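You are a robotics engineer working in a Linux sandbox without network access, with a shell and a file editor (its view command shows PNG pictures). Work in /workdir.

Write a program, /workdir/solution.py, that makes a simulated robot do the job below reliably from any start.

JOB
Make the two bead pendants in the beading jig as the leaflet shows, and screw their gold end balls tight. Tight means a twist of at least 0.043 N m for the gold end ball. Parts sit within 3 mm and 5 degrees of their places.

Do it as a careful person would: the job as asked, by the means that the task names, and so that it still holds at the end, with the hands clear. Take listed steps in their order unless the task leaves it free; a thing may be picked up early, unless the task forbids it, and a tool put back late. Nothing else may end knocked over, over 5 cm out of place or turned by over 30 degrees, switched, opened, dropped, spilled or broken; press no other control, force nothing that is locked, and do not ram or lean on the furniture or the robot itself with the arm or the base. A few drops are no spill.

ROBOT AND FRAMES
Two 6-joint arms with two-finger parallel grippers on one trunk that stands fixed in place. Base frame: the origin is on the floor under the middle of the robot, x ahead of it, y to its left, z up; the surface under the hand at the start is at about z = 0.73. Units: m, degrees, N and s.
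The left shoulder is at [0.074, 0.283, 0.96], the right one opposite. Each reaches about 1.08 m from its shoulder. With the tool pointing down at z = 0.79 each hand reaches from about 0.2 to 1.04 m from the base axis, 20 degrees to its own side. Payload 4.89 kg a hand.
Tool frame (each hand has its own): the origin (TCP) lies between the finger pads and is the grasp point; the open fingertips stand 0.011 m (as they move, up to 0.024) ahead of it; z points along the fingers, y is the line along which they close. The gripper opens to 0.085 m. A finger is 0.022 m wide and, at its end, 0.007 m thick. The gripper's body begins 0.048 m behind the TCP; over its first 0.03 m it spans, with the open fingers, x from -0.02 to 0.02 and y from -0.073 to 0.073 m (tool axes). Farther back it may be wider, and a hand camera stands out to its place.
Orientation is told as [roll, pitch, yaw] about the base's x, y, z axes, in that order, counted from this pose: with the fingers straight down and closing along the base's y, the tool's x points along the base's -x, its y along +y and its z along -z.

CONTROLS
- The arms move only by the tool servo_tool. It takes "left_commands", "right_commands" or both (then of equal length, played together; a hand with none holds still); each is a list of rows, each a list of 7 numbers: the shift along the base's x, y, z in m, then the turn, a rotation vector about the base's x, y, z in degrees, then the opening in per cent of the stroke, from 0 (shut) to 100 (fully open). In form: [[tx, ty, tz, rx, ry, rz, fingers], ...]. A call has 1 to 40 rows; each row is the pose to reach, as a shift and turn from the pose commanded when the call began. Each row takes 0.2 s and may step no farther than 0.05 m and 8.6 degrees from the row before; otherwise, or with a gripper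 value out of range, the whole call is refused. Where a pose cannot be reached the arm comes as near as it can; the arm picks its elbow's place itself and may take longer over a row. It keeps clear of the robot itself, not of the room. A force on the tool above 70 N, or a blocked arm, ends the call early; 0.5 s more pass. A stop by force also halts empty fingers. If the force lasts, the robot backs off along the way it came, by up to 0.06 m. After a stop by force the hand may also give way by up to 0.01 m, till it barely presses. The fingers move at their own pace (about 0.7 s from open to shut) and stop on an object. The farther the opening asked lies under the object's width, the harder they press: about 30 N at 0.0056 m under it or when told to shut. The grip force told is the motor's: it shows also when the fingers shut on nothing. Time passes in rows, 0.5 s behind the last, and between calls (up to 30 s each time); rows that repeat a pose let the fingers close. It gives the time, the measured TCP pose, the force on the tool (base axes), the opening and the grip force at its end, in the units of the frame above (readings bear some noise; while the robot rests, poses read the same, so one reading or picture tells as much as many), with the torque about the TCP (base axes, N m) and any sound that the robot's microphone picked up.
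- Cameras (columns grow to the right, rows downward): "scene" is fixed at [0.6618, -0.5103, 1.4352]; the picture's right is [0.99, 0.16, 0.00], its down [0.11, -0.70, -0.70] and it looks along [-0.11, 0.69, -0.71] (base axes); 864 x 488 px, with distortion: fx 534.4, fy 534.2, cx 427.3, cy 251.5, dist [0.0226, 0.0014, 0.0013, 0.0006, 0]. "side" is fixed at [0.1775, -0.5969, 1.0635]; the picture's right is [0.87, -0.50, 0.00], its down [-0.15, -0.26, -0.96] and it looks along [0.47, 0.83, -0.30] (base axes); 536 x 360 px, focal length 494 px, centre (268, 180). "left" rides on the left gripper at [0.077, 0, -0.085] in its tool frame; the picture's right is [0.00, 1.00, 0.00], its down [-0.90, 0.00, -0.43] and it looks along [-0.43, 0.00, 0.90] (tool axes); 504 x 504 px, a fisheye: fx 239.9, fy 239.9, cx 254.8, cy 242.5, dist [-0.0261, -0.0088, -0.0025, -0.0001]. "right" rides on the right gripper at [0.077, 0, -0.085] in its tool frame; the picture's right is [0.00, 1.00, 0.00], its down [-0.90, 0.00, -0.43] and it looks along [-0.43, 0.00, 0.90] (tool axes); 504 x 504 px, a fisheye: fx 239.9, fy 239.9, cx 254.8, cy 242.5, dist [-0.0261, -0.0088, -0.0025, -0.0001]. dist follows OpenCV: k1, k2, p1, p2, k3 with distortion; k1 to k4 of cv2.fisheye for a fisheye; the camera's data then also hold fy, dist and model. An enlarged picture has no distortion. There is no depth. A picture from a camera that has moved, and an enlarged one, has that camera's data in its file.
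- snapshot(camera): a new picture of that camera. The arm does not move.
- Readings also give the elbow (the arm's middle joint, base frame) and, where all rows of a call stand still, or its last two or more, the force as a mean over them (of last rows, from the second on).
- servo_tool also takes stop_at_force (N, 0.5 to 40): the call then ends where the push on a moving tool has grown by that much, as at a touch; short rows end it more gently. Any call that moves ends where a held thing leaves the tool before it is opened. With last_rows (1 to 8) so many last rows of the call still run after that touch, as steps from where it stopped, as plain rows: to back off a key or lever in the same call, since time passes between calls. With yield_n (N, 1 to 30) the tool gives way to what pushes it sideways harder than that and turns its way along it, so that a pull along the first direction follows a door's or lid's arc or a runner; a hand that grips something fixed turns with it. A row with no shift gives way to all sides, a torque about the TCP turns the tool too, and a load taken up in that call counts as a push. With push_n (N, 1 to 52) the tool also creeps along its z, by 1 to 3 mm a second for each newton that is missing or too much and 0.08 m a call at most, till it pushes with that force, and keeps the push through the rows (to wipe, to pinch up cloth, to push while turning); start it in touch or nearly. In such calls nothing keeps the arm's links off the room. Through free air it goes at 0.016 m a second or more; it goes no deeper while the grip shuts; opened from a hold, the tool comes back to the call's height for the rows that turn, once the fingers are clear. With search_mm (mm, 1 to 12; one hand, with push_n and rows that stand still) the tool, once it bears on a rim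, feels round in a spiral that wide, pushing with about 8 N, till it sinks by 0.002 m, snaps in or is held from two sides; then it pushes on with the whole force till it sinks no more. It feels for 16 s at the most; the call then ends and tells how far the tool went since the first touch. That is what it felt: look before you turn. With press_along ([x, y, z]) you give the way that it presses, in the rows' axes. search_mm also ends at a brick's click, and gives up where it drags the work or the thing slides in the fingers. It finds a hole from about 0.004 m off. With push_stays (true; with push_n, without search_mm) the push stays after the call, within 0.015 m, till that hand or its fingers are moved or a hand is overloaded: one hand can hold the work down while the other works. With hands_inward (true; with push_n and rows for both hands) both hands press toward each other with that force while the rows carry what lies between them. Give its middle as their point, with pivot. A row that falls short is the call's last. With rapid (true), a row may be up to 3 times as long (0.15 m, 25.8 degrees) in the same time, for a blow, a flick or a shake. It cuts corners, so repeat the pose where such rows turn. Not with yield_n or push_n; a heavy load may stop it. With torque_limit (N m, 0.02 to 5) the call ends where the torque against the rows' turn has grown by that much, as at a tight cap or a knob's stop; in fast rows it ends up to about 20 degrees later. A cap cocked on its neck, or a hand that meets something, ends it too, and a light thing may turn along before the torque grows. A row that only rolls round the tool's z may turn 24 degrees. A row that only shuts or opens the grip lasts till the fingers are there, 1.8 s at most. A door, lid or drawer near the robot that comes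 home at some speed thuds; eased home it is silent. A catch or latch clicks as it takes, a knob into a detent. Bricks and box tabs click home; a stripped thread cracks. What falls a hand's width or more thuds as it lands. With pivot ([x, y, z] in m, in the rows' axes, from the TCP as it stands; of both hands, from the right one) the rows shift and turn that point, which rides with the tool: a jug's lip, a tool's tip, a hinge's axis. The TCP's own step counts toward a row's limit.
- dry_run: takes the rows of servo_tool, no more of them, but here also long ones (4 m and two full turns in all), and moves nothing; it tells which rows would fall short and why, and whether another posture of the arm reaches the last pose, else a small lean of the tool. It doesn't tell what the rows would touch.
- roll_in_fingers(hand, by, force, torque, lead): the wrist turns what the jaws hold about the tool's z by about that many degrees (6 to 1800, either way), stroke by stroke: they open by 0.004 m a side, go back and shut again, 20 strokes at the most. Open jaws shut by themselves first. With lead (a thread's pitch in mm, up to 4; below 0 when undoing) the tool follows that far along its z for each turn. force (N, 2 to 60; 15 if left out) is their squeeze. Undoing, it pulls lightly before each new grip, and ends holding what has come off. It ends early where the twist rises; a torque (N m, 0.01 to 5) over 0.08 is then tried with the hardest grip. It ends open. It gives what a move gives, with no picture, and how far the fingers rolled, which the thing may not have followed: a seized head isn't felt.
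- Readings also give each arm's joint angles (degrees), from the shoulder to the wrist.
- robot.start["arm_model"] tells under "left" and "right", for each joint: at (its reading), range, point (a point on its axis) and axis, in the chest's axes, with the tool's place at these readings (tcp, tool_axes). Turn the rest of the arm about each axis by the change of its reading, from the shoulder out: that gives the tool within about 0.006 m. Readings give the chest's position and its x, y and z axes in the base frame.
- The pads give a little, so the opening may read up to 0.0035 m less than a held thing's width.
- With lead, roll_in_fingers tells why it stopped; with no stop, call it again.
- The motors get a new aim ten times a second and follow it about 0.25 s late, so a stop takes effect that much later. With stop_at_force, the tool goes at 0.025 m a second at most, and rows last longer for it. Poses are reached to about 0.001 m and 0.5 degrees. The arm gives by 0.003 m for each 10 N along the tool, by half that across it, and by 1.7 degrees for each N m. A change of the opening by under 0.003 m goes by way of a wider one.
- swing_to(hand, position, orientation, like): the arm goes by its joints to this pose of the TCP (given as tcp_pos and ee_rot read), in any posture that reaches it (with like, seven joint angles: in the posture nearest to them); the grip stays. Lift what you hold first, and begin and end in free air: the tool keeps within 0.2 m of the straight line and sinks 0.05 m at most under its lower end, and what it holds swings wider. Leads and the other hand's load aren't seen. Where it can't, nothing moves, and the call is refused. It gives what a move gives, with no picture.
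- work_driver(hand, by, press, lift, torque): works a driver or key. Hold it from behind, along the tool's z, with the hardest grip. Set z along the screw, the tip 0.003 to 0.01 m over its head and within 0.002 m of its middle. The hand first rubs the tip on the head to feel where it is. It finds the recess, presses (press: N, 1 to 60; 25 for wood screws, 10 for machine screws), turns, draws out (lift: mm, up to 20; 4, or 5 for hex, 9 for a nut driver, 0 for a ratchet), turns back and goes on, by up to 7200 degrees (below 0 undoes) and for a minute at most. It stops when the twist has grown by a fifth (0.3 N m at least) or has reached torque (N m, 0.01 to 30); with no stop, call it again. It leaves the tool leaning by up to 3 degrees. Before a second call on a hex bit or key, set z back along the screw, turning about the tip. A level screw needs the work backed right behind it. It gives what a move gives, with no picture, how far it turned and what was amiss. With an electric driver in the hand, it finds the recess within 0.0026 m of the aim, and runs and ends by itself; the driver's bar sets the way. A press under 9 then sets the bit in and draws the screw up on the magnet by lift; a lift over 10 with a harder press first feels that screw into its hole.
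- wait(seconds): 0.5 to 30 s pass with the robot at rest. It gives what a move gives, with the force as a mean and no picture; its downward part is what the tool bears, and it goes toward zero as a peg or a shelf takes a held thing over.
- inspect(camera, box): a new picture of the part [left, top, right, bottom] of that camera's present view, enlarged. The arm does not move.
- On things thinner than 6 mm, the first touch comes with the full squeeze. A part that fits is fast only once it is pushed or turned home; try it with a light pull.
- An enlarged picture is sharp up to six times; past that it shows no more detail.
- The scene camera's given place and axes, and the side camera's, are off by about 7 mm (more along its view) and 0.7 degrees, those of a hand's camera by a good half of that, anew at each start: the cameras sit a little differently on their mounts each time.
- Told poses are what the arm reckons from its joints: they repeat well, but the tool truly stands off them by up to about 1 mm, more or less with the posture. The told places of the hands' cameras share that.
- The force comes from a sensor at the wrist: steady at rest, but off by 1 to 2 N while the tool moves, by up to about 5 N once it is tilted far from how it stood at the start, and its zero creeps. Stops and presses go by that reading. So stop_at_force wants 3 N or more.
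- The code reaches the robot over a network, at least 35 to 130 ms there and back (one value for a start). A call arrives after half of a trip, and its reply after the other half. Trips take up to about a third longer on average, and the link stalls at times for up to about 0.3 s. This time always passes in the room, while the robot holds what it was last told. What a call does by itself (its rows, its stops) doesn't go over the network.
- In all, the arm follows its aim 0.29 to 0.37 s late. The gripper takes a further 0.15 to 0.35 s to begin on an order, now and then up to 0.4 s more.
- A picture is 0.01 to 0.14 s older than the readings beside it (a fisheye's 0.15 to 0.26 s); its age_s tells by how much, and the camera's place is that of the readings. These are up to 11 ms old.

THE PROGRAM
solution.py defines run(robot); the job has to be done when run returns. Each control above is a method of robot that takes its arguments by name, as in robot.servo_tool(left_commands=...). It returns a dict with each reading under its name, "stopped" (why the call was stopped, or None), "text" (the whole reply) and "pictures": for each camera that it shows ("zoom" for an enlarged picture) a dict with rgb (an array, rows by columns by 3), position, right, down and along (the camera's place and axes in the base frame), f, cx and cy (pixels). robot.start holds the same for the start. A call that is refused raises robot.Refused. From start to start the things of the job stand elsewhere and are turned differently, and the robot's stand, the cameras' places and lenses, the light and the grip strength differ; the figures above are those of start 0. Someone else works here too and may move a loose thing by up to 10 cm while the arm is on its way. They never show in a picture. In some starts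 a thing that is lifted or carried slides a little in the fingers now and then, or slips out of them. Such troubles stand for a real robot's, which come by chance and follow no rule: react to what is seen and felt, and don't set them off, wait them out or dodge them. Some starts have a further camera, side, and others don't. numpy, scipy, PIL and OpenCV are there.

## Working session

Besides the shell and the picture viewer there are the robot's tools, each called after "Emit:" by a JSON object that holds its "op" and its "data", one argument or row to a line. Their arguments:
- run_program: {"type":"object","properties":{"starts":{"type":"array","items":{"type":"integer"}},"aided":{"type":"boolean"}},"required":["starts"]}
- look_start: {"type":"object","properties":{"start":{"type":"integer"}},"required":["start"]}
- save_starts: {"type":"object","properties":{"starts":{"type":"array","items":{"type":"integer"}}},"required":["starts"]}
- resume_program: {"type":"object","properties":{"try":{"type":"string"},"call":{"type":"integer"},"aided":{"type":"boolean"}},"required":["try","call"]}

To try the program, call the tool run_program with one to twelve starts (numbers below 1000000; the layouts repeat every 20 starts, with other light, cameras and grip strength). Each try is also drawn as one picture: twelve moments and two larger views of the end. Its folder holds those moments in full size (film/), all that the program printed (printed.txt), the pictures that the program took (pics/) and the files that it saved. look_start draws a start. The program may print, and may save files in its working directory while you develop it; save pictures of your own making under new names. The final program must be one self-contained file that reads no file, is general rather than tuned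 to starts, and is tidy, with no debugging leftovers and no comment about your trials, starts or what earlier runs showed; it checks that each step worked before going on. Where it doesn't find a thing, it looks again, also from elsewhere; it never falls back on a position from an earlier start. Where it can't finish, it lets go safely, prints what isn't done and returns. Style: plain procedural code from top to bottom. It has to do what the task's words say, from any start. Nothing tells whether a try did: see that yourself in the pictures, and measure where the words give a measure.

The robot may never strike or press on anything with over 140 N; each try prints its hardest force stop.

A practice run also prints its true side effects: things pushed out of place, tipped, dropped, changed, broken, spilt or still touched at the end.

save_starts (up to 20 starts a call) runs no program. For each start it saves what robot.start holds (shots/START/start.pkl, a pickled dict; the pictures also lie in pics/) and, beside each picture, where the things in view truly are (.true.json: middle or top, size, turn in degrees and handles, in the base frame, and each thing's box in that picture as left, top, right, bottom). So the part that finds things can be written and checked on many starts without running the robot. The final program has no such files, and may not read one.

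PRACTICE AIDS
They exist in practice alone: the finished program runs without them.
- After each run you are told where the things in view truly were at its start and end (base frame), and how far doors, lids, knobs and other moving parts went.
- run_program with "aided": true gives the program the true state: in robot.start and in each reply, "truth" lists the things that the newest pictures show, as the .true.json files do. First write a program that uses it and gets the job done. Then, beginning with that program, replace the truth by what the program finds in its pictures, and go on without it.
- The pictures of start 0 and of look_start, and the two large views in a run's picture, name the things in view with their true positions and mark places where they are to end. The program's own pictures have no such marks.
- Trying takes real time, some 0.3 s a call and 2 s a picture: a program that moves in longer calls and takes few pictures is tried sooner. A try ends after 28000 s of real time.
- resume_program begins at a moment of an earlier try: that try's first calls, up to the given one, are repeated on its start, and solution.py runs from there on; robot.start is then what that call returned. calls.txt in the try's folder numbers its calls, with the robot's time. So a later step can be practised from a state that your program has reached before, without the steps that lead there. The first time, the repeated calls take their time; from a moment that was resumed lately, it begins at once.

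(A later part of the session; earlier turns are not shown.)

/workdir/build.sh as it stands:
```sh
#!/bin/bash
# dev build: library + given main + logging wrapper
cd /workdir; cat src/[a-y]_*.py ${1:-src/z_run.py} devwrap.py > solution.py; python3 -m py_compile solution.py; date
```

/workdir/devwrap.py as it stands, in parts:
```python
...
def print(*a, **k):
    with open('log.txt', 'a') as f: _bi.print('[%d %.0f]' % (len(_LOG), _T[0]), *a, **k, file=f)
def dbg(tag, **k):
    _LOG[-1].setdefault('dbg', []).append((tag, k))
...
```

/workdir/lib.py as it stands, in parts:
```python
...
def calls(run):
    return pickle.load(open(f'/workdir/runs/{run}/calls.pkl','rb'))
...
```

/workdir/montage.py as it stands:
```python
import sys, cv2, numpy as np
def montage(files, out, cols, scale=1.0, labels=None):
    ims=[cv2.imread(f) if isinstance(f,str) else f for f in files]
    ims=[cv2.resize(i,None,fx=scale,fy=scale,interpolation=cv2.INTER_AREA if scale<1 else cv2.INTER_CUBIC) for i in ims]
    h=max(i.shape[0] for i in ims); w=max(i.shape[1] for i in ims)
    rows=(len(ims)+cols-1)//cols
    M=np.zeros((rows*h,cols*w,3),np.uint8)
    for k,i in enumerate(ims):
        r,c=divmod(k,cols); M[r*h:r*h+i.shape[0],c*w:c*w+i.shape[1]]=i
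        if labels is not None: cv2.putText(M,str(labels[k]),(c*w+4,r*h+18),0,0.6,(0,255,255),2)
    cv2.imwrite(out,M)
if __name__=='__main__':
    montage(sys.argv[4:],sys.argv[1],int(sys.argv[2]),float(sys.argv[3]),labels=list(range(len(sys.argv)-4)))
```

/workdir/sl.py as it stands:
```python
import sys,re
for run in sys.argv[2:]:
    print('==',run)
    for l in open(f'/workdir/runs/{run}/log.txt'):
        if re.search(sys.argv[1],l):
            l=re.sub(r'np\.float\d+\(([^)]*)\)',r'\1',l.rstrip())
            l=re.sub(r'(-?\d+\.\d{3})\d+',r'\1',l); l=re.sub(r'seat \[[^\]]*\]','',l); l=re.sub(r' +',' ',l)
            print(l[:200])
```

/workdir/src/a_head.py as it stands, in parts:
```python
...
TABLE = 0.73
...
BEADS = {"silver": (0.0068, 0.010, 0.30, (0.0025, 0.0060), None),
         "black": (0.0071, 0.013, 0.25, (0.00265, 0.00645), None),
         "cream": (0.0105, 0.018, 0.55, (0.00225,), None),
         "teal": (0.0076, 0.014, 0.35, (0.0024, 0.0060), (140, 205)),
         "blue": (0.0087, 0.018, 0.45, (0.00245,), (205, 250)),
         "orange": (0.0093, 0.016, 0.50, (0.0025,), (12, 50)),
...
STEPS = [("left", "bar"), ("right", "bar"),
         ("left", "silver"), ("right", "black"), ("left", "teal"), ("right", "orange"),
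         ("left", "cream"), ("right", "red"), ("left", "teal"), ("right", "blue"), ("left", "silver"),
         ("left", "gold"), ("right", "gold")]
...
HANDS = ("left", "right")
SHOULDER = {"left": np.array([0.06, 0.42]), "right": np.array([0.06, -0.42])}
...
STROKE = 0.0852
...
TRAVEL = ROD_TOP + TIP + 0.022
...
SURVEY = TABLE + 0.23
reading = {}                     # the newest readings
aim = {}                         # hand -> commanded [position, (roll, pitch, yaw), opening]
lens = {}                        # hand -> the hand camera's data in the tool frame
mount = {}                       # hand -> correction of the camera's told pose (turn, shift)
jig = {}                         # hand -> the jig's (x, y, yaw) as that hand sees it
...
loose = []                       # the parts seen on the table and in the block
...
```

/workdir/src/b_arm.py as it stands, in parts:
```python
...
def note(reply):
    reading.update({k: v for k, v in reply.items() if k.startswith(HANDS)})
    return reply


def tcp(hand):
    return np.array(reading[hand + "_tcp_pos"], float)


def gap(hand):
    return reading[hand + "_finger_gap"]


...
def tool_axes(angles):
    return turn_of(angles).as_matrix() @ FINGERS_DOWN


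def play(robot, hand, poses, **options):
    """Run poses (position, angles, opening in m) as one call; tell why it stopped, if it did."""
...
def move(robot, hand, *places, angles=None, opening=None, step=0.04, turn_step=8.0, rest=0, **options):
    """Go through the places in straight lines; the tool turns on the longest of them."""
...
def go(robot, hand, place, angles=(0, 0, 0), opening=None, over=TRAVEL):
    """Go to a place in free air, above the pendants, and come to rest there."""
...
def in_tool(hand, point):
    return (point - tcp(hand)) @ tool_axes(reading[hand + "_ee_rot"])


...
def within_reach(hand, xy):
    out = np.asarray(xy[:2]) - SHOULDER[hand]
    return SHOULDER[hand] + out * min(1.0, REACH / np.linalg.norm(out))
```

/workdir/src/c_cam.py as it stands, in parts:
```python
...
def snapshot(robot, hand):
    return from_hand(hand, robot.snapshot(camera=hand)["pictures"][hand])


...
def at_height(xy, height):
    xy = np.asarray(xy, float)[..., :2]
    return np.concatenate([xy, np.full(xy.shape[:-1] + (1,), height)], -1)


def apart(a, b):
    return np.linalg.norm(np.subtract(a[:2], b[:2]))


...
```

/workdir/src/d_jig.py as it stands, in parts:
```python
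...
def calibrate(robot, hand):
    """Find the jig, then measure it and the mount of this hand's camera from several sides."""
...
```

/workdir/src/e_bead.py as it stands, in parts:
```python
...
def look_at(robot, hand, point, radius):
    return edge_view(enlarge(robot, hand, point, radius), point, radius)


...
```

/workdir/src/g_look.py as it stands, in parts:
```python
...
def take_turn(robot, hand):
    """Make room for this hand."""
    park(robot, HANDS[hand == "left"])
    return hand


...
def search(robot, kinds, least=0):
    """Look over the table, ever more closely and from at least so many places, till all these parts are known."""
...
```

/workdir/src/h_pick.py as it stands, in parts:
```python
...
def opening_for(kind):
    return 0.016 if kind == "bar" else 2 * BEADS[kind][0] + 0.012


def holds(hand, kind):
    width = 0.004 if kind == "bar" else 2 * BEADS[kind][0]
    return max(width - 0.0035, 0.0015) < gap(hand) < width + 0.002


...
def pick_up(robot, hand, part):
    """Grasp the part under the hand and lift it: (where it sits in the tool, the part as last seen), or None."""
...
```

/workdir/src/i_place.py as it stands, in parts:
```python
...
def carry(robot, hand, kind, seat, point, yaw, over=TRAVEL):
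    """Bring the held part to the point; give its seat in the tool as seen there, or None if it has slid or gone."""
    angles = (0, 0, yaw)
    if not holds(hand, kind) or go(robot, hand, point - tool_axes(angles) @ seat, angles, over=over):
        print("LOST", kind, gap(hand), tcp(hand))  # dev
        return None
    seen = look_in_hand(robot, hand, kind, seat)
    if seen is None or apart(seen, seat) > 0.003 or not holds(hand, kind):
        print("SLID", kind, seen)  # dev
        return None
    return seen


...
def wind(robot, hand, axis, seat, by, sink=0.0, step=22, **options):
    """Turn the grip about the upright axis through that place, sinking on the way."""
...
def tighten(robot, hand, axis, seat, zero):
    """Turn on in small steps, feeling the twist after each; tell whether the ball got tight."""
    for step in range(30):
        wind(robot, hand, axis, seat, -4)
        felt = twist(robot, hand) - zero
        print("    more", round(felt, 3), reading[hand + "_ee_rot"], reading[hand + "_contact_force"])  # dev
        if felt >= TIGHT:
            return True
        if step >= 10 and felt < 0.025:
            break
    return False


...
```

Emit:
{"op": "run_program", "data": {
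  "starts": [26,27,28,29,30,31,32,33,34,35,36,37],
  "aided": true
}}

```text
start 26: the program ran to its end; ended at 721 s after 434 calls; force stops 0; side effects: none; picture: runs/016_start26/film.png
truly, at the start (base frame, m): pendant bar middle [0.635, 0.299, 0.783], turned -96.0 degrees; silver spacer bead middle [0.573, -0.08, 0.735], turned -166.0 degrees; teal barrel bead middle [0.613, 0.353, 0.737], turned -35.0 degrees; cream round bead middle [0.485, -0.039, 0.739], turned 162.0 degrees; teal barrel bead middle [0.491, 0.275, 0.737], turned 27.0 degrees; silver spacer bead middle [0.484, -0.145, 0.735], turned -78.0 degrees; pendant bar middle [0.63, 0.252, 0.783], turned -96.0 degrees; black drum bead middle [0.384, -0.055, 0.736], turned -34.0 degrees; orange round bead middle [0.518, 0.223, 0.738], turned -143.0 degrees; red melon bead middle [0.618, 0.412, 0.739], turned 70.0 degrees; blue barrel bead middle [0.542, -0.148, 0.739], turned 105.0 degrees; gold end ball middle [0.563, 0.102, 0.737], turned -136.0 degrees; gold end ball middle [0.682, -0.051, 0.737], turned -112.0 degrees; green round bead middle [0.613, -0.099, 0.738], turned -90.0 degrees; findings block middle [0.632, 0.276, 0.741], turned -96.0 degrees; copper sheet middle [0.568, -0.283, 0.747], turned -90.0 degrees
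truly, at the end (base frame, m): pendant bar middle [0.638, 0.133, 0.79], turned -94.0 degrees; silver spacer bead middle [0.638, 0.133, 0.824], turned -165.0 degrees; teal barrel bead middle [0.638, 0.133, 0.78], turned 12.0 degrees; cream round bead middle [0.638, 0.133, 0.796], turned 154.0 degrees; teal barrel bead middle [0.638, 0.133, 0.812], turned 19.0 degrees; silver spacer bead middle [0.638, 0.132, 0.768], turned -81.0 degrees; pendant bar middle [0.638, 0.061, 0.79], turned -94.0 degrees; black drum bead middle [0.638, 0.061, 0.769], turned -37.0 degrees; orange round bead middle [0.638, 0.061, 0.784], turned -148.0 degrees; red melon bead middle [0.638, 0.061, 0.801], turned 65.0 degrees; blue barrel bead middle [0.638, 0.061, 0.82], turned 103.0 degrees; gold end ball middle [0.638, 0.133, 0.837], turned -140.0 degrees; gold end ball middle [0.638, 0.061, 0.837], turned -116.0 degrees; brass thumb nut middle [0.543, -0.463, 0.738], turned -90.0 degrees; copper sheet middle [0.568, -0.283, 0.747], turned -90.0 degrees; findings block middle [0.632, 0.276, 0.741], turned -96.0 degrees

start 27: the program ran to its end; ended at 718 s after 466 calls; force stops 0; side effects: none; picture: runs/016_start27/film.png
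truly, at the start (base frame, m): pendant bar middle [0.609, 0.322, 0.783], turned -53.0 degrees; silver spacer bead middle [0.53, 0.037, 0.735], turned 94.0 degrees; teal barrel bead middle [0.558, 0.216, 0.737], turned 93.0 degrees; cream round bead middle [0.581, -0.038, 0.739], turned -165.0 degrees; teal barrel bead middle [0.524, 0.12, 0.737], turned 84.0 degrees; silver spacer bead middle [0.427, 0.021, 0.735], turned -119.0 degrees; pendant bar middle [0.638, 0.283, 0.783], turned -53.0 degrees; black drum bead middle [0.451, -0.11, 0.736], turned -62.0 degrees; orange round bead middle [0.627, 0.216, 0.738], turned -156.0 degrees; red melon bead middle [0.715, 0.026, 0.739], turned -160.0 degrees; blue barrel bead middle [0.742, -0.175, 0.739], turned 21.0 degrees; gold end ball middle [0.577, 0.037, 0.737], turned -77.0 degrees; gold end ball middle [0.568, 0.107, 0.737], turned -14.0 degrees; findings block middle [0.624, 0.302, 0.741], turned -53.0 degrees; green round bead middle [0.613, -0.099, 0.738], turned -90.0 degrees; copper sheet middle [0.568, -0.283, 0.747], turned -90.0 degrees
truly, at the end (base frame, m): pendant bar middle [0.638, 0.061, 0.79], turned -94.0 degrees; silver spacer bead middle [0.638, 0.133, 0.768], turned 78.0 degrees; teal barrel bead middle [0.638, 0.133, 0.812], turned 79.0 degrees; cream round bead middle [0.638, 0.133, 0.796], turned -171.0 degrees; teal barrel bead middle [0.638, 0.132, 0.78], turned 55.0 degrees; silver spacer bead middle [0.638, 0.133, 0.824], turned -126.0 degrees; pendant bar middle [0.638, 0.133, 0.79], turned -94.0 degrees; black drum bead middle [0.639, 0.061, 0.769], turned -92.0 degrees; orange round bead middle [0.638, 0.06, 0.784], turned 133.0 degrees; red melon bead middle [0.639, 0.061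, 0.801], turned 177.0 degrees; blue barrel bead middle [0.639, 0.061, 0.82], turned -2.0 degrees; gold end ball middle [0.638, 0.061, 0.837], turned -65.0 degrees; gold end ball middle [0.638, 0.133, 0.837], turned -9.0 degrees; brass thumb nut middle [0.543, -0.463, 0.738], turned -90.0 degrees; findings block middle [0.624, 0.302, 0.741], turned -53.0 degrees; copper sheet middle [0.568, -0.283, 0.747], turned -90.0 degrees

start 28: the program ran to its end; ended at 647 s after 415 calls; force stops 0; side effects: none; picture: runs/016_start28/film.png
truly, at the start (base frame, m): pendant bar middle [0.668, 0.318, 0.783], turned -118.0 degrees; silver spacer bead middle [0.561, 0.121, 0.735], turned -156.0 degrees; teal barrel bead middle [0.433, 0.13, 0.737], turned -107.0 degrees; cream round bead middle [0.679, -0.174, 0.739], turned 41.0 degrees; teal barrel bead middle [0.484, 0.171, 0.737], turned -96.0 degrees; silver spacer bead middle [0.657, -0.067, 0.735], turned 139.0 degrees; pendant bar middle [0.645, 0.275, 0.783], turned -118.0 degrees; black drum bead middle [0.501, -0.14, 0.736], turned 148.0 degrees; orange round bead middle [0.592, -0.046, 0.738], turned 165.0 degrees; red melon bead middle [0.761, 0.315, 0.739], turned 112.0 degrees; blue barrel bead middle [0.742, -0.103, 0.739], turned 98.0 degrees; gold end ball middle [0.586, 0.198, 0.737], turned -122.0 degrees; gold end ball middle [0.717, -0.061, 0.737], turned -40.0 degrees; findings block middle [0.656, 0.297, 0.741], turned -118.0 degrees; bead pattern card middle [0.816, 0.467, 0.856], turned -103.0 degrees; copper sheet middle [0.568, -0.283, 0.747], turned -90.0 degrees
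truly, at the end (base frame, m): pendant bar middle [0.638, 0.133, 0.79], turned -94.0 degrees; silver spacer bead middle [0.638, 0.133, 0.768], turned -160.0 degrees; teal barrel bead middle [0.638, 0.133, 0.78], turned -115.0 degrees; cream round bead middle [0.638, 0.133, 0.796], turned 36.0 degrees; teal barrel bead middle [0.638, 0.133, 0.812], turned -102.0 degrees; silver spacer bead middle [0.638, 0.133, 0.824], turned 134.0 degrees; pendant bar middle [0.638, 0.061, 0.79], turned -94.0 degrees; black drum bead middle [0.637, 0.061, 0.769], turned 145.0 degrees; orange round bead middle [0.638, 0.061, 0.784], turned 161.0 degrees; red melon bead middle [0.639, 0.061, 0.801], turned 108.0 degrees; blue barrel bead middle [0.639, 0.061, 0.82], turned 94.0 degrees; gold end ball middle [0.638, 0.061, 0.837], turned -125.0 degrees; gold end ball middle [0.638, 0.133, 0.837], turned -38.0 degrees; brass thumb nut middle [0.543, -0.462, 0.738], turned -90.0 degrees; copper sheet middle [0.568, -0.283, 0.747], turned -90.0 degrees; findings block middle [0.656, 0.297, 0.741], turned -118.0 degrees

start 29: the program ran to its end; ended at 764 s after 498 calls; force stops 0; side effects: none; picture: runs/016_start29/film.png
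truly, at the start (base frame, m): pendant bar middle [0.661, 0.293, 0.783], turned -101.0 degrees; silver spacer bead middle [0.684, -0.172, 0.735], turned 71.0 degrees; teal barrel bead middle [0.604, 0.372, 0.737], turned 172.0 degrees; cream round bead middle [0.542, -0.043, 0.739], turned -96.0 degrees; teal barrel bead middle [0.515, 0.094, 0.737], turned -58.0 degrees; silver spacer bead middle [0.727, 0.017, 0.735], turned 179.0 degrees; pendant bar middle [0.652, 0.246, 0.783], turned -101.0 degrees; black drum bead middle [0.648, -0.079, 0.736], turned 169.0 degrees; orange round bead middle [0.592, 0.289, 0.738], turned -62.0 degrees; red melon bead middle [0.705, 0.138, 0.739], turned 106.0 degrees; blue barrel bead middle [0.378, 0.111, 0.739], turned 156.0 degrees; gold end ball middle [0.728, 0.22, 0.737], turned 77.0 degrees; gold end ball middle [0.647, -0.022, 0.737], turned -128.0 degrees; green round bead middle [0.613, -0.099, 0.738], turned -90.0 degrees; copper sheet middle [0.568, -0.283, 0.747], turned -90.0 degrees; guide plate middle [0.668, -0.283, 0.751], turned -90.0 degrees
truly, at the end (base frame, m): pendant bar middle [0.638, 0.061, 0.79], turned -93.0 degrees; silver spacer bead middle [0.639, 0.133, 0.768], turned 64.0 degrees; teal barrel bead middle [0.638, 0.133, 0.78], turned 167.0 degrees; cream round bead middle [0.638, 0.133, 0.796], turned -103.0 degrees; teal barrel bead middle [0.637, 0.133, 0.812], turned -65.0 degrees; silver spacer bead middle [0.638, 0.132, 0.824], turned -164.0 degrees; pendant bar middle [0.638, 0.133, 0.79], turned -94.0 degrees; black drum bead middle [0.639, 0.061, 0.769], turned 165.0 degrees; orange round bead middle [0.639, 0.061, 0.784], turned -70.0 degrees; red melon bead middle [0.639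, 0.061, 0.801], turned 104.0 degrees; blue barrel bead middle [0.638, 0.061, 0.82], turned 152.0 degrees; gold end ball middle [0.638, 0.133, 0.837], turned 76.0 degrees; gold end ball middle [0.638, 0.061, 0.837], turned -99.0 degrees; brass thumb nut middle [0.543, -0.463, 0.738], turned -90.0 degrees; copper sheet middle [0.568, -0.283, 0.747], turned -90.0 degrees; purple barrel bead middle [0.543, 0.168, 0.737], turned -90.0 degrees

start 30: the program ran to its end; ended at 655 s after 433 calls; force stops 0; side effects: none; picture: runs/016_start30/film.png
truly, at the start (base frame, m): pendant bar middle [0.715, 0.286, 0.783], turned -86.0 degrees; silver spacer bead middle [0.704, 0.132, 0.735], turned 110.0 degrees; teal barrel bead middle [0.528, 0.21, 0.737], turned -73.0 degrees; cream round bead middle [0.545, -0.015, 0.739], turned 114.0 degrees; teal barrel bead middle [0.59, 0.26, 0.737], turned -173.0 degrees; silver spacer bead middle [0.676, -0.021, 0.735], turned 7.0 degrees; pendant bar middle [0.719, 0.238, 0.783], turned -86.0 degrees; black drum bead middle [0.629, 0.205, 0.736], turned -146.0 degrees; orange round bead middle [0.47, 0.192, 0.738], turned -95.0 degrees; red melon bead middle [0.47, 0.273, 0.739], turned -73.0 degrees; blue barrel bead middle [0.538, 0.071, 0.739], turned -148.0 degrees; gold end ball middle [0.63, 0.274, 0.737], turned -2.0 degrees; gold end ball middle [0.478, 0.018, 0.737], turned 124.0 degrees; bead pattern card middle [0.792, 0.43, 0.856], turned -96.0 degrees; green round bead middle [0.613, -0.099, 0.738], turned -90.0 degrees; findings block middle [0.717, 0.262, 0.741], turned -86.0 degrees
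truly, at the end (base frame, m): pendant bar middle [0.638, 0.061, 0.79], turned -94.0 degrees; silver spacer bead middle [0.638, 0.133, 0.824], turned 109.0 degrees; teal barrel bead middle [0.638, 0.133, 0.812], turned -69.0 degrees; cream round bead middle [0.639, 0.133, 0.796], turned 109.0 degrees; teal barrel bead middle [0.638, 0.133, 0.78], turned -177.0 degrees; silver spacer bead middle [0.639, 0.133, 0.768], turned 3.0 degrees; pendant bar middle [0.638, 0.133, 0.79], turned -94.0 degrees; black drum bead middle [0.638, 0.061, 0.769], turned 152.0 degrees; orange round bead middle [0.638, 0.061, 0.784], turned -99.0 degrees; red melon bead middle [0.637, 0.061, 0.801], turned -76.0 degrees; blue barrel bead middle [0.638, 0.061, 0.82], turned -153.0 degrees; gold end ball middle [0.638, 0.133, 0.837], turned -6.0 degrees; gold end ball middle [0.638, 0.061, 0.837], turned 119.0 degrees; brass thumb nut middle [0.543, -0.463, 0.738], turned -90.0 degrees; copper sheet middle [0.568, -0.283, 0.747], turned -90.0 degrees; purple barrel bead middle [0.543, 0.168, 0.737], turned -90.0 degrees

start 31: the program ran to its end; ended at 642 s after 429 calls; force stops 0; side effects: none; picture: runs/016_start31/film.png
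truly, at the start (base frame, m): pendant bar middle [0.65, 0.269, 0.783], turned -91.0 degrees; silver spacer bead middle [0.483, 0.037, 0.735], turned 53.0 degrees; teal barrel bead middle [0.477, 0.184, 0.737], turned 159.0 degrees; cream round bead middle [0.524, 0.014, 0.739], turned 128.0 degrees; teal barrel bead middle [0.622, 0.332, 0.737], turned 44.0 degrees; silver spacer bead middle [0.738, 0.077, 0.735], turned 17.0 degrees; pendant bar middle [0.649, 0.221, 0.783], turned -91.0 degrees; black drum bead middle [0.593, -0.142, 0.736], turned 126.0 degrees; orange round bead middle [0.525, 0.082, 0.738], turned -9.0 degrees; red melon bead middle [0.713, 0.284, 0.739], turned -57.0 degrees; blue barrel bead middle [0.643, -0.153, 0.739], turned -15.0 degrees; gold end ball middle [0.474, 0.1, 0.737], turned -159.0 degrees; gold end ball middle [0.701, -0.026, 0.737], turned -52.0 degrees; green round bead middle [0.613, -0.099, 0.738], turned -90.0 degrees; guide plate middle [0.668, -0.283, 0.751], turned -90.0 degrees; copper sheet middle [0.568, -0.283, 0.747], turned -90.0 degrees
truly, at the end (base frame, m): pendant bar middle [0.638, 0.133, 0.79], turned -94.0 degrees; silver spacer bead middle [0.638, 0.133, 0.768], turned 36.0 degrees; teal barrel bead middle [0.638, 0.133, 0.812], turned 138.0 degrees; cream round bead middle [0.638, 0.133, 0.796], turned 108.0 degrees; teal barrel bead middle [0.638, 0.133, 0.78], turned 24.0 degrees; silver spacer bead middle [0.638, 0.133, 0.824], turned 5.0 degrees; pendant bar middle [0.638, 0.061, 0.79], turned -94.0 degrees; black drum bead middle [0.638, 0.061, 0.769], turned 101.0 degrees; orange round bead middle [0.639, 0.061, 0.784], turned -34.0 degrees; red melon bead middle [0.639, 0.061, 0.801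], turned -79.0 degrees; blue barrel bead middle [0.639, 0.061, 0.82], turned -39.0 degrees; gold end ball middle [0.638, 0.061, 0.837], turned -159.0 degrees; gold end ball middle [0.638, 0.133, 0.837], turned -55.0 degrees; brass thumb nut middle [0.543, -0.463, 0.738], turned -90.0 degrees; copper sheet middle [0.568, -0.283, 0.747], turned -90.0 degrees; purple barrel bead middle [0.543, 0.168, 0.737], turned -90.0 degrees

start 32: the program ran to its end; ended at 739 s after 501 calls; force stops 0; side effects: none; picture: runs/016_start32/film.png
truly, at the start (base frame, m): pendant bar middle [0.589, 0.283, 0.783], turned -117.0 degrees; silver spacer bead middle [0.739, 0.095, 0.735], turned 127.0 degrees; teal barrel bead middle [0.52, 0.089, 0.737], turned 173.0 degrees; cream round bead middle [0.692, -0.085, 0.739], turned 60.0 degrees; teal barrel bead middle [0.473, 0.303, 0.737], turned 138.0 degrees; silver spacer bead middle [0.546, 0.052, 0.735], turned -51.0 degrees; pendant bar middle [0.567, 0.241, 0.783], turned -117.0 degrees; black drum bead middle [0.557, -0.177, 0.736], turned -92.0 degrees; orange round bead middle [0.493, 0.262, 0.738], turned 27.0 degrees; red melon bead middle [0.708, 0.143, 0.739], turned -77.0 degrees; blue barrel bead middle [0.527, -0.069, 0.739], turned 106.0 degrees; gold end ball middle [0.444, 0.072, 0.737], turned -38.0 degrees; gold end ball middle [0.481, 0.063, 0.737], turned -61.0 degrees; bead pattern card middle [0.745, 0.46, 0.856], turned -96.0 degrees; findings block middle [0.578, 0.262, 0.741], turned -117.0 degrees; green round bead middle [0.613, -0.099, 0.738], turned -90.0 degrees
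truly, at the end (base frame, m): pendant bar middle [0.638, 0.061, 0.79], turned -94.0 degrees; silver spacer bead middle [0.638, 0.132, 0.824], turned 125.0 degrees; teal barrel bead middle [0.638, 0.132, 0.78], turned 169.0 degrees; cream round bead middle [0.639, 0.133, 0.796], turned 57.0 degrees; teal barrel bead middle [0.638, 0.133, 0.812], turned 134.0 degrees; silver spacer bead middle [0.638, 0.132, 0.768], turned -56.0 degrees; pendant bar middle [0.638, 0.133, 0.79], turned -94.0 degrees; black drum bead middle [0.638, 0.06, 0.769], turned -96.0 degrees; orange round bead middle [0.638, 0.06, 0.784], turned 33.0 degrees; red melon bead middle [0.639, 0.06, 0.801], turned -81.0 degrees; blue barrel bead middle [0.638, 0.06, 0.82], turned 103.0 degrees; gold end ball middle [0.638, 0.133, 0.837], turned -37.0 degrees; gold end ball middle [0.638, 0.061, 0.837], turned -66.0 degrees; brass thumb nut middle [0.543, -0.463, 0.738], turned -90.0 degrees; findings block middle [0.578, 0.262, 0.741], turned -117.0 degrees; copper sheet middle [0.568, -0.283, 0.747], turned -90.0 degrees

start 33: the program ran to its end; ended at 709 s after 430 calls; force stops 0; side effects: none; picture: runs/016_start33/film.png
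truly, at the start (base frame, m): pendant bar middle [0.628, 0.287, 0.783], turned -65.0 degrees; silver spacer bead middle [0.461, 0.051, 0.735], turned -32.0 degrees; teal barrel bead middle [0.513, 0.116, 0.737], turned 4.0 degrees; cream round bead middle [0.416, -0.129, 0.739], turned 179.0 degrees; teal barrel bead middle [0.533, 0.365, 0.737], turned -113.0 degrees; silver spacer bead middle [0.58, -0.038, 0.735], turned 107.0 degrees; pendant bar middle [0.649, 0.244, 0.783], turned -65.0 degrees; black drum bead middle [0.566, 0.053, 0.736], turned -73.0 degrees; orange round bead middle [0.483, 0.17, 0.738], turned 117.0 degrees; red melon bead middle [0.374, 0.199, 0.739], turned 63.0 degrees; blue barrel bead middle [0.507, 0.053, 0.739], turned 80.0 degrees; gold end ball middle [0.554, 0.283, 0.737], turned -15.0 degrees; gold end ball middle [0.479, 0.091, 0.737], turned 143.0 degrees; findings block middle [0.639, 0.266, 0.741], turned -65.0 degrees; bead pattern card middle [0.783, 0.45, 0.856], turned -76.0 degrees; green round bead middle [0.613, -0.099, 0.738], turned -90.0 degrees
truly, at the end (base frame, m): pendant bar middle [0.638, 0.133, 0.79], turned -94.0 degrees; silver spacer bead middle [0.638, 0.133, 0.768], turned -35.0 degrees; teal barrel bead middle [0.638, 0.133, 0.812], turned 1.0 degrees; cream round bead middle [0.638, 0.133, 0.796], turned 175.0 degrees; teal barrel bead middle [0.638, 0.133, 0.78], turned -116.0 degrees; silver spacer bead middle [0.638, 0.133, 0.824], turned 106.0 degrees; pendant bar middle [0.638, 0.061, 0.79], turned -94.0 degrees; black drum bead middle [0.638, 0.061, 0.769], turned -58.0 degrees; orange round bead middle [0.638, 0.061, 0.784], turned 111.0 degrees; red melon bead middle [0.638, 0.061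, 0.801], turned 58.0 degrees; blue barrel bead middle [0.638, 0.061, 0.82], turned 75.0 degrees; gold end ball middle [0.638, 0.133, 0.837], turned -15.0 degrees; gold end ball middle [0.638, 0.061, 0.837], turned 139.0 degrees; brass thumb nut middle [0.543, -0.463, 0.738], turned -90.0 degrees; copper sheet middle [0.568, -0.283, 0.747], turned -90.0 degrees; findings block middle [0.639, 0.266, 0.741], turned -65.0 degrees

start 34: the program ran to its end; ended at 726 s after 491 calls; force stops 0; side effects: none; picture: runs/016_start34/film.png
truly, at the start (base frame, m): pendant bar middle [0.81, 0.28, 0.783], turned -104.0 degrees; silver spacer bead middle [0.843, -0.03, 0.735], turned 88.0 degrees; teal barrel bead middle [0.778, 0.427, 0.737], turned -170.0 degrees; cream round bead middle [0.658, -0.057, 0.739], turned 83.0 degrees; teal barrel bead middle [0.634, 0.12, 0.737], turned -19.0 degrees; silver spacer bead middle [0.799, -0.082, 0.735], turned 142.0 degrees; pendant bar middle [0.799, 0.233, 0.783], turned -104.0 degrees; black drum bead middle [0.833, -0.193, 0.736], turned -87.0 degrees; orange round bead middle [0.671, 0.275, 0.738], turned -83.0 degrees; red melon bead middle [0.593, 0.333, 0.739], turned 122.0 degrees; blue barrel bead middle [0.837, 0.083, 0.739], turned 130.0 degrees; gold end ball middle [0.662, 0.203, 0.737], turned -36.0 degrees; gold end ball middle [0.684, -0.146, 0.737], turned 37.0 degrees; copper sheet middle [0.668, -0.283, 0.747], turned -90.0 degrees; green round bead middle [0.713, -0.099, 0.738], turned -90.0 degrees; plate rest middle [0.718, -0.283, 0.738], turned -90.0 degrees
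truly, at the end (base frame, m): pendant bar middle [0.738, 0.133, 0.79], turned -94.0 degrees; silver spacer bead middle [0.738, 0.133, 0.824], turned 68.0 degrees; teal barrel bead middle [0.738, 0.133, 0.78], turned 174.0 degrees; cream round bead middle [0.738, 0.133, 0.796], turned 66.0 degrees; teal barrel bead middle [0.738, 0.133, 0.812], turned -37.0 degrees; silver spacer bead middle [0.738, 0.133, 0.768], turned 130.0 degrees; pendant bar middle [0.738, 0.061, 0.79], turned -94.0 degrees; black drum bead middle [0.738, 0.061, 0.769], turned -93.0 degrees; orange round bead middle [0.738, 0.061, 0.784], turned -89.0 degrees; red melon bead middle [0.738, 0.061, 0.801], turned 115.0 degrees; blue barrel bead middle [0.738, 0.061, 0.82], turned 123.0 degrees; gold end ball middle [0.738, 0.133, 0.837], turned -60.0 degrees; gold end ball middle [0.738, 0.061, 0.837], turned 35.0 degrees; brass thumb nut middle [0.643, -0.463, 0.738], turned -90.0 degrees; copper sheet middle [0.668, -0.283, 0.747], turned -90.0 degrees; purple barrel bead middle [0.643, 0.168, 0.737], turned -90.0 degrees

start 35: the program ran to its end; ended at 716 s after 457 calls; force stops 0; side effects: none; picture: runs/016_start35/film.png
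truly, at the start (base frame, m): pendant bar middle [0.822, 0.284, 0.783], turned -116.0 degrees; silver spacer bead middle [0.577, 0.007, 0.735], turned 151.0 degrees; teal barrel bead middle [0.561, 0.302, 0.737], turned 82.0 degrees; cream round bead middle [0.542, 0.049, 0.739], turned 123.0 degrees; teal barrel bead middle [0.618, 0.274, 0.737], turned 113.0 degrees; silver spacer bead middle [0.548, -0.048, 0.735], turned 106.0 degrees; pendant bar middle [0.801, 0.24, 0.783], turned -116.0 degrees; black drum bead middle [0.813, 0.048, 0.736], turned 18.0 degrees; orange round bead middle [0.636, 0.233, 0.738], turned -160.0 degrees; red melon bead middle [0.453, 0.129, 0.739], turned 179.0 degrees; blue barrel bead middle [0.786, -0.025, 0.739], turned 80.0 degrees; gold end ball middle [0.753, 0.365, 0.737], turned 156.0 degrees; gold end ball middle [0.653, -0.011, 0.737], turned -52.0 degrees; bead pattern card middle [0.905, 0.465, 0.856], turned -102.0 degrees; findings block middle [0.812, 0.262, 0.741], turned -116.0 degrees; green round bead middle [0.713, -0.099, 0.738], turned -90.0 degrees
truly, at the end (base frame, m): pendant bar middle [0.738, 0.133, 0.79], turned -94.0 degrees; silver spacer bead middle [0.738, 0.133, 0.824], turned 123.0 degrees; teal barrel bead middle [0.738, 0.133, 0.78], turned 42.0 degrees; cream round bead middle [0.739, 0.133, 0.796], turned 82.0 degrees; teal barrel bead middle [0.738, 0.133, 0.812], turned 75.0 degrees; silver spacer bead middle [0.738, 0.132, 0.768], turned 72.0 degrees; pendant bar middle [0.738, 0.061, 0.79], turned -94.0 degrees; black drum bead middle [0.738, 0.061, 0.769], turned 15.0 degrees; orange round bead middle [0.739, 0.061, 0.784], turned -145.0 degrees; red melon bead middle [0.739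, 0.061, 0.801], turned 173.0 degrees; blue barrel bead middle [0.738, 0.061, 0.82], turned 73.0 degrees; gold end ball middle [0.738, 0.133, 0.837], turned 153.0 degrees; gold end ball middle [0.738, 0.061, 0.837], turned -56.0 degrees; brass thumb nut middle [0.643, -0.463, 0.738], turned -90.0 degrees; copper sheet middle [0.668, -0.283, 0.747], turned -90.0 degrees; purple barrel bead middle [0.643, 0.168, 0.737], turned -90.0 degrees

start 36: the program ran to its end; ended at 720 s after 440 calls; force stops 0; side effects: none; picture: runs/016_start36/film.png
truly, at the start (base frame, m): pendant bar middle [0.612, 0.276, 0.783], turned -84.0 degrees; silver spacer bead middle [0.783, -0.189, 0.735], turned -50.0 degrees; teal barrel bead middle [0.687, 0.264, 0.737], turned 5.0 degrees; cream round bead middle [0.519, -0.043, 0.739], turned 10.0 degrees; teal barrel bead middle [0.443, 0.026, 0.737], turned 18.0 degrees; silver spacer bead middle [0.52, -0.131, 0.735], turned 12.0 degrees; pendant bar middle [0.617, 0.228, 0.783], turned -84.0 degrees; black drum bead middle [0.567, 0.026, 0.736], turned 37.0 degrees; orange round bead middle [0.508, 0.13, 0.738], turned 91.0 degrees; red melon bead middle [0.684, 0.218, 0.739], turned 157.0 degrees; blue barrel bead middle [0.661, -0.047, 0.739], turned 56.0 degrees; gold end ball middle [0.591, -0.032, 0.737], turned -98.0 degrees; gold end ball middle [0.534, 0.066, 0.737], turned 145.0 degrees; findings block middle [0.614, 0.252, 0.741], turned -84.0 degrees; green round bead middle [0.613, -0.099, 0.738], turned -90.0 degrees; copper sheet middle [0.568, -0.283, 0.747], turned -90.0 degrees
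truly, at the end (base frame, m): pendant bar middle [0.638, 0.133, 0.79], turned -94.0 degrees; silver spacer bead middle [0.638, 0.133, 0.824], turned -106.0 degrees; teal barrel bead middle [0.638, 0.133, 0.812], turned 1.0 degrees; cream round bead middle [0.638, 0.133, 0.796], turned 6.0 degrees; teal barrel bead middle [0.638, 0.133, 0.78], turned 15.0 degrees; silver spacer bead middle [0.638, 0.133, 0.768], turned 9.0 degrees; pendant bar middle [0.638, 0.061, 0.79], turned -94.0 degrees; black drum bead middle [0.637, 0.061, 0.769], turned 34.0 degrees; orange round bead middle [0.639, 0.06, 0.784], turned 87.0 degrees; red melon bead middle [0.639, 0.061, 0.801], turned 123.0 degrees; blue barrel bead middle [0.638, 0.061, 0.82], turned 52.0 degrees; gold end ball middle [0.638, 0.061, 0.837], turned -102.0 degrees; gold end ball middle [0.638, 0.133, 0.837], turned 142.0 degrees; brass thumb nut middle [0.543, -0.463, 0.738], turned -90.0 degrees; copper sheet middle [0.568, -0.283, 0.747], turned -90.0 degrees; findings block middle [0.614, 0.252, 0.741], turned -84.0 degrees

start 37: the program ran to its end; ended at 758 s after 500 calls; force stops 0; side effects: none; picture: runs/016_start37/film.png
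truly, at the start (base frame, m): pendant bar middle [0.732, 0.299, 0.783], turned -95.0 degrees; silver spacer bead middle [0.587, -0.058, 0.735], turned -35.0 degrees; teal barrel bead middle [0.596, 0.301, 0.737], turned -154.0 degrees; cream round bead middle [0.581, 0.059, 0.739], turned -142.0 degrees; teal barrel bead middle [0.493, 0.258, 0.737], turned 158.0 degrees; silver spacer bead middle [0.488, -0.008, 0.735], turned -43.0 degrees; pendant bar middle [0.728, 0.251, 0.783], turned -95.0 degrees; black drum bead middle [0.7, 0.019, 0.736], turned -7.0 degrees; orange round bead middle [0.599, 0.356, 0.738], turned 128.0 degrees; red melon bead middle [0.672, 0.376, 0.739], turned 173.0 degrees; blue barrel bead middle [0.644, 0.061, 0.739], turned -148.0 degrees; gold end ball middle [0.552, 0.329, 0.737], turned -54.0 degrees; gold end ball middle [0.713, 0.091, 0.737], turned 31.0 degrees; copper sheet middle [0.568, -0.183, 0.747], turned -90.0 degrees; bead pattern card middle [0.733, 0.544, 0.856], turned -60.0 degrees; green round bead middle [0.613, 0.001, 0.738], turned -90.0 degrees
truly, at the end (base frame, m): pendant bar middle [0.638, 0.233, 0.79], turned -94.0 degrees; silver spacer bead middle [0.638, 0.233, 0.824], turned -38.0 degrees; teal barrel bead middle [0.638, 0.233, 0.812], turned -128.0 degrees; cream round bead middle [0.638, 0.233, 0.796], turned -146.0 degrees; teal barrel bead middle [0.639, 0.232, 0.78], turned 154.0 degrees; silver spacer bead middle [0.639, 0.233, 0.768], turned -47.0 degrees; pendant bar middle [0.638, 0.161, 0.79], turned -94.0 degrees; black drum bead middle [0.638, 0.161, 0.769], turned -35.0 degrees; orange round bead middle [0.639, 0.161, 0.784], turned 124.0 degrees; red melon bead middle [0.638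, 0.161, 0.801], turned 169.0 degrees; blue barrel bead middle [0.638, 0.161, 0.82], turned -153.0 degrees; gold end ball middle [0.638, 0.161, 0.837], turned -56.0 degrees; gold end ball middle [0.638, 0.233, 0.837], turned 26.0 degrees; brass thumb nut middle [0.543, -0.363, 0.738], turned -90.0 degrees; purple barrel bead middle [0.543, 0.268, 0.737], turned -90.0 degrees; sixteen millimetre punch middle [0.604, -0.559, 0.765], turned -90.0 degrees
```

```bash
cd /workdir && ls runs | tail -3 && python3 sl.py 'NOT THERE|FAILED|BLOCKED|EMPTY|SLID|LOST|MISSED|TRUTH|NO |GONE|Stopped|Trace|bar stop -?[1-9]' $(cd runs; ls -d 016*) | cut -c1-150; python3 sv.py '016*'
```

```text
016_start35
016_start36
016_start37
== 016_start26
== 016_start27
[182 231] LOW LOOK FAILED False None
[204 254] MISSED [ 0.556 -0.223 -2.700] [-0.2, -0.4, 0.9]
[208 258] MISSED [ 0.459 -0.620 -2.701] [0.5, -0.2, 1.2]
[210 260] SLID cream [-0.002 0.000 0.016]
== 016_start28
== 016_start29
[262 343] LOW LOOK FAILED False None
== 016_start30
== 016_start31
== 016_start32
[158 158] LOW LOOK FAILED False None
== 016_start33
== 016_start34
== 016_start35
== 016_start36
[270 365] LOST silver 0.0 [0.688 0.021 0.879]
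[281 375] TRUTH [('silver spacer bead', [0.756, -0.127, 0.735], 0), ('silver spacer bead', [0.637, 0.133, 0.768], 0)]
== 016_start37
016_start27 148 teal [ 0.   1.2 18.9] [ 0.1  1.3 18.6] dyaw -15 tilt 0 gap 0.0152
016_start27 168 orange [-1.   0.6 17.9] [-0.1  1.2 15.3] dyaw -5 tilt 0 gap 0.0181
016_start27 201 cream [-0.8  1.3 16.8] [-0.5  1.2 14.2] dyaw 0 tilt 1 gap 0.0196
016_start30 269 silver [-0.3  0.7 20.3] [-0.5  1.1 18.3] dyaw 0 tilt 0 gap 0.0132
016_start37 127 black [ 0.8 -0.1 19. ] [ 0.5  0.  19.7] dyaw -24 tilt 0 gap 0.0147
157 carries
```

```bash
cd /workdir && cat > st.py <<'EOF'
import sys,re,glob,numpy as np
P={};H={};B=[];T=[];C=[]
for pat in sys.argv[1:]:
  for f in sorted(glob.glob(f'/workdir/runs/{pat}/log.txt')):
    seq=[];out=[];last=''
    for l in open(f):
        l=re.sub(r'np\.float\d+\(([^)]*)\)',r'\1',l)
        if m:=re.search(r'more (\S+)',l): seq.append(int(float(m[1])*1000))
        elif (m:=re.search(r'stroke (\S+)',l)) and seq: out.append(f'{m[1]}t {seq}'); seq=[]
        elif m:=re.search(r'in place (\w+) (\w+) (\S+) \[(.*)\]',l): P.setdefault(m[1],[]).append([float(m[3]),np.hypot(*map(float,m[4].split()[:2]))])
        elif m:=re.search(r'in hand (\w+) (\S+) \[(.*?)\]',l): H.setdefault(m[1],[]).append([float(m[2]),np.hypot(*map(float,m[3].split()[:2]))])
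        elif m:=re.search(r'bead stop \[(.*?)\]',l): B.append(float(m[1].split()[2]))
        elif m:=re.search(r'ball touch \[(.*?)\]',l): T.append(float(m[1].split()[2]))
        elif m:=re.search(r'calibrate \w+ (\S+) .* (\S+)$',l): C.append([float(m[1]),float(m[2])])
        last=l
    print(f.split('/')[-2],out,last.strip()[-50:])
np.set_printoptions(precision=2,suppress=True)
for n,D in(('placed',P),('held',H)):
    print(n,'; '.join(f'{k} {np.min(v,0)[0]:.2f}..{np.max(v,0)[0]:.2f} off<{np.max(v,0)[1]:.1f}' for k,v in D.items()))
print('bead stop',min(B),max(B),'ball touch',min(T),max(T),'cal',np.min(C,0),np.max(C,0))
EOF
python3 st.py '016*'; grep -h ' \* ' runs/016*/log.txt | sed 's/.*\] //' | cut -c1-70 | sed 's/row [0-9]*/row/' | sort | uniq -c
```

```text
016_start26 ['6.08t [60, 75, 73, 75, 265]', '6.09t [2, 20, 28, 25, 75, 82]'] h pendants are made and their end balls are tight.
016_start27 ['6.01t [0, 8, 42, 95]', '6.08t [62, 23, 5, 28, 80]'] h pendants are made and their end balls are tight.
016_start28 ['5.94t [28, 82]', '6.07t [55, 73, 60, 140]'] h pendants are made and their end balls are tight.
016_start29 ['6.08t [0, 0, 63, 68, 85]', '0.33t [0, -2, 10, 8, 0, 0, 0, -2, 0, -3, 0]', '6.09t [5, 60, 88]'] h pendants are made and their end balls are tight.
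016_start30 ['6.13t [3, 15, 60, 118]', '6.18t [0, 8, 23, 62, 118]'] h pendants are made and their end balls are tight.
016_start31 ['6.03t [10, -3, 75, 100]', '6.09t [5, 55, 5, 15, 50, 80]'] h pendants are made and their end balls are tight.
016_start32 ['6.06t [60, 75, 82]', '6.09t [10, 47, 68, 80, 75, 132]'] h pendants are made and their end balls are tight.
016_start33 ['6.05t [0, 60, 52, 35, 82]', '6.08t [50, 55, 70, 72, 175]'] h pendants are made and their end balls are tight.
016_start34 ['6.05t [22, 18, -3, 18, 60, 70, 112]', '6.01t [35, 60, 75, 80]'] h pendants are made and their end balls are tight.
016_start35 ['6.09t [0, 35, 20, -20, -15, -8, 45, 75, 55, 108]', '6.05t [-15, 0, 58, 65, 148]'] h pendants are made and their end balls are tight.
016_start36 ['6.1t [0, 82]', '6.15t [5, 35, 82]'] h pendants are made and their end balls are tight.
016_start37 ['6.08t [27, 47, 63, 78, 75, 90]', '0.26t [10, 10, 15, 8, 15, 5, 15, 12, 18, 12, 15]', '6.04t [18, 38, 62, 62, 85]'] h pendants are made and their end balls are tight.
placed bar 0.41..0.56 off<1.3; silver 0.21..0.69 off<2.3; black 0.46..0.55 off<1.2; teal 0.45..0.57 off<1.1; orange 0.54..0.65 off<1.1; cream 0.43..0.56 off<1.0; red 0.54..0.67 off<1.3; blue 0.57..0.69 off<0.7; gold 0.85..0.97 off<1.4
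held bar 0.49..0.92 off<0.9; silver 0.21..0.56 off<5.7; black 0.56..0.73 off<0.8; teal 0.49..0.69 off<1.1; orange 0.53..0.75 off<2.1; cream 0.51..0.78 off<3.1; red 0.54..0.74 off<1.5; blue 0.59..0.72 off<0.8; gold 0.50..0.76 off<1.2
bead stop -2.4006 0.2993 ball touch -1.0991 -0.3977 cal [0.91 0.11] [0.95 0.26]
      1 heard: thud | stopped in row (right hand): the held thing left the 
     29 stopped in row (left hand): the force on the tool changed by as muc
    120 stopped in row (left hand): the force on the tool changed by as much
     20 stopped in row (left hand): the torque grew by the amount asked; th
      6 stopped in row (left hand): the torque grew by the amount asked; the
      5 stopped in row (right hand): the force on the tool changed by as muc
```

```bash
cd /workdir && python3 - <<'EOF'
from lib import *
L=calls('016_start36')
for i in range(265,272):
    c=L[i]; r=c['reply']; print(i,c['name'],len(c['kw'].get('right_commands',[])),r.get('time_s'),r.get('right_tcp_pos'),r.get('right_ee_rot'),r.get('right_finger_gap'),r.get('right_grasp_force'),r['stopped'])
print(np.round(L[269]['kw']['right_commands'],3)[:,:3].tolist())
EOF
python3 sl.py 'in hand silver' $(cd runs; ls -d 016*) | grep -v == | awk '{print $6}' | sort | tr '\n' ' '; echo; python3 sl.py 'cream' 016_start27 | cut -c1-130
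python3 - <<'EOF'
def sub(f,a,b):
    s=open(f).read(); assert s.count(a)==1,(f,a,s.count(a)); open(f,'w').write(s.replace(a,b))
sub('/workdir/src/i_place.py','''    if seen is None or apart(seen, seat) > 0.003 or not holds(hand, kind):
        print("SLID", kind, seen)  # dev
        return None
    return seen
''','''    if seen is None or any(np.abs(seen - seat)[:2] > [0.0014, 0.003]) or not holds(hand, kind):
        print("SLID", kind, seen)  # dev
        return None
    return np.array([(seen[0] + seat[0]) / 2, *seen[1:]])    # one view can't tell a slide across the fingers from one along them
''')
sub('/workdir/src/i_place.py','''    for step in range(30):
        wind(robot, hand, axis, seat, -4)''','''    for step in range(40):
        wind(robot, hand, axis, seat, -3)''')
sub('/workdir/src/i_place.py','if step >= 10 and felt < 0.025:','if step >= 14 and felt < 0.025:')
EOF
cat > tmp/z_drop.py <<'EOF'


def run(robot):
    note(robot.start)
    for hand in HANDS:
        aim[hand] = [tcp(hand), np.array(reading[hand + "_ee_rot"], float), gap(hand)]
        picture, axes = robot.start["pictures"][hand], tool_axes(reading[hand + "_ee_rot"])
        lens[hand] = dict(picture, position=in_tool(hand, picture["position"]),
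                          **{k: picture[k] @ axes for k in ("right", "down", "along")})
        mount[hand] = np.zeros(6)
    calibrate(robot, take_turn(robot, "left"))
    kinds = [k for _, k in STEPS if k != "bar"]
    search(robot, kinds, least=4)
    for n, part in enumerate([p for p in loose if p["kind"] in kinds and apart(p["centre"], SHOULDER["left"]) < 0.86]):
        hand, kind = "left", part["kind"]
        go(robot, hand, at_height(part["centre"], TRAVEL), (0, 0, 0), opening_for(kind))
        if not pick_up(robot, hand, part):
            continue
        move(robot, hand, at_height(aim[hand][0], TRAVEL))
        d = jig[hand][:2] - part["centre"][:2]; d /= np.linalg.norm(d)
        step = (0.04, 0.02)[n % 2]
        p0 = aim[hand][0] - at_height(d, 0) * step * 5
        move(robot, hand, p0)
        w = 2 * BEADS[kind][0] + 0.004
        play(robot, hand, [(p0 + at_height(d, 0) * step * k, aim[hand][1], 0 if k < 2 else w + 0.01) for k in range(1, 9)])
        robot.wait(seconds=2)
        go(robot, hand, at_height(within_reach(hand, part["centre"]), SURVEY), opening=STROKE)
        snapshot(robot, hand)
        T = sorted([t for t in robot.truth if kind in t["name"]], key=lambda t: apart(t["centre"], part["centre"]))
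        print("DROP", kind, step, [(np.round(np.array(t["centre"]) - at_height(part["centre"], 0), 3).tolist(), t["tilt"]) for t in T[:1]], "dir", np.round(d, 1))
        for t in T[:1]:
            if abs(t["centre"][2] - 0.74) < 0.01 and apart(t["centre"], SHOULDER[hand]) < 0.87:
                for z in (SURVEY, TRAVEL):
                    go(robot, hand, at_height(np.add(t["centre"][:2], (0.05, -0.06) if z == SURVEY else 0), z), opening=STROKE if z == SURVEY else opening_for(kind))
                    look_at(robot, hand, at_height(t["centre"], TABLE + 0.008), 0.036); dbg("fallen", kind=kind, t=t)
                loose.append(dict(kind="green", centre=np.array(t["centre"])))
EOF
./build.sh tmp/z_drop.py
```

```text
265 servo_tool 6 359.1 [0.7833, -0.1886, 0.7562] [0.1, 0.1, 0.0] 0.0252 0.1 None
266 servo_tool 1 360.5 [0.7832, -0.1886, 0.7561] [0.1, 0.1, 0.0] 0.0139 29.4 None
267 inspect 0 None None None None None None
268 servo_tool 3 362.1 [0.7832, -0.1884, 0.7761] [0.1, 0.1, 0.0] 0.0139 29.7 None
269 servo_tool 15 364.8 [0.6885, 0.0219, 0.8798] [-0.3, 0.1, -0.2] 0.0 23.0 stopped in row 11 (right hand): the held thing left the tool; the commanded pose is now the measured one
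270 servo_tool 6 366.8 [0.6391, 0.1297, 0.8808] [-0.3, 0.0, 0.0] 0.026 0.0 None
271 inspect 0 None None None None None None
[[0.0, 0.0, 0.035], [0.0, 0.0, 0.07], [0.0, 0.0, 0.105], [-0.016, 0.036, 0.105], [-0.032, 0.071, 0.105], [-0.048, 0.107, 0.105], [-0.065, 0.143, 0.105], [-0.081, 0.178, 0.105], [-0.097, 0.214, 0.105], [-0.113, 0.25, 0.105], [-0.129, 0.285, 0.105], [-0.145, 0.321, 0.105], [-0.145, 0.321, 0.095], [-0.145, 0.321, 0.095], [-0.145, 0.321, 0.095]]
0.21 0.41 0.41 0.42 0.42 0.42 0.42 0.43 0.43 0.43 0.43 0.43 0.43 0.44 0.44 0.44 0.44 0.45 0.45 0.46 0.46 0.47 0.48 0.48 0.48 0.49 0.5 0.51 0.51 0.51 0.52 0.52 0.53 0.53 0.53 0.53 0.54 0.54 0.54 0.54 0.55 0.55 0.55 0.55 0.55 0.55 0.56 0.56 0.56 
== 016_start27
[40 56] spot 0.52 cream [ 0.580 -0.038 0.739 ] 0.87
[176 224] STEP ('left', 'cream')
[185 234] spot 0.66 cream [ 0.549 -0.105 0.739 ] 0.97
[199 246] in hand cream 0.6 [0.251 0.200 0.000] gap 0.019 TRUE cream [-0.8 1.3 16.8] tilt 1 yaw -158.0
[202 251] in hand cream 0.66 [-2.315 0.192 0.000] gap 0.019 TRUE cream [-0.5 1.2 14.2] tilt 1 yaw -158.0
[206 255] in hand cream 0.64 [-2.317 0.394 0.000] gap 0.019 TRUE cream [-0.2 1.3 13.4] tilt 1 yaw -158.0
[210 260] in hand cream 0.66 [-3.100 0.392 0.000] gap 0.019 TRUE cream [-0.4 1.1 12.5] tilt 1 yaw -158.0
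[210 260] SLID cream [-0.002 0.000 0.016]
[225 282] in hand cream 0.62 [-0.512 0.198 0.000] gap 0.019 TRUE cream [-1.5 1.4 16.7] tilt 1 yaw -158.0
[228 287] in hand cream 0.58 [-0.255 -0.001 -0. ] gap 0.019 TRUE cream [-1.2 0.9 16.9] tilt 1 yaw -158.0
[235 297] in place cream True 0.560 [0.226 0.598 0. ]
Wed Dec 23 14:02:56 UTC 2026
```

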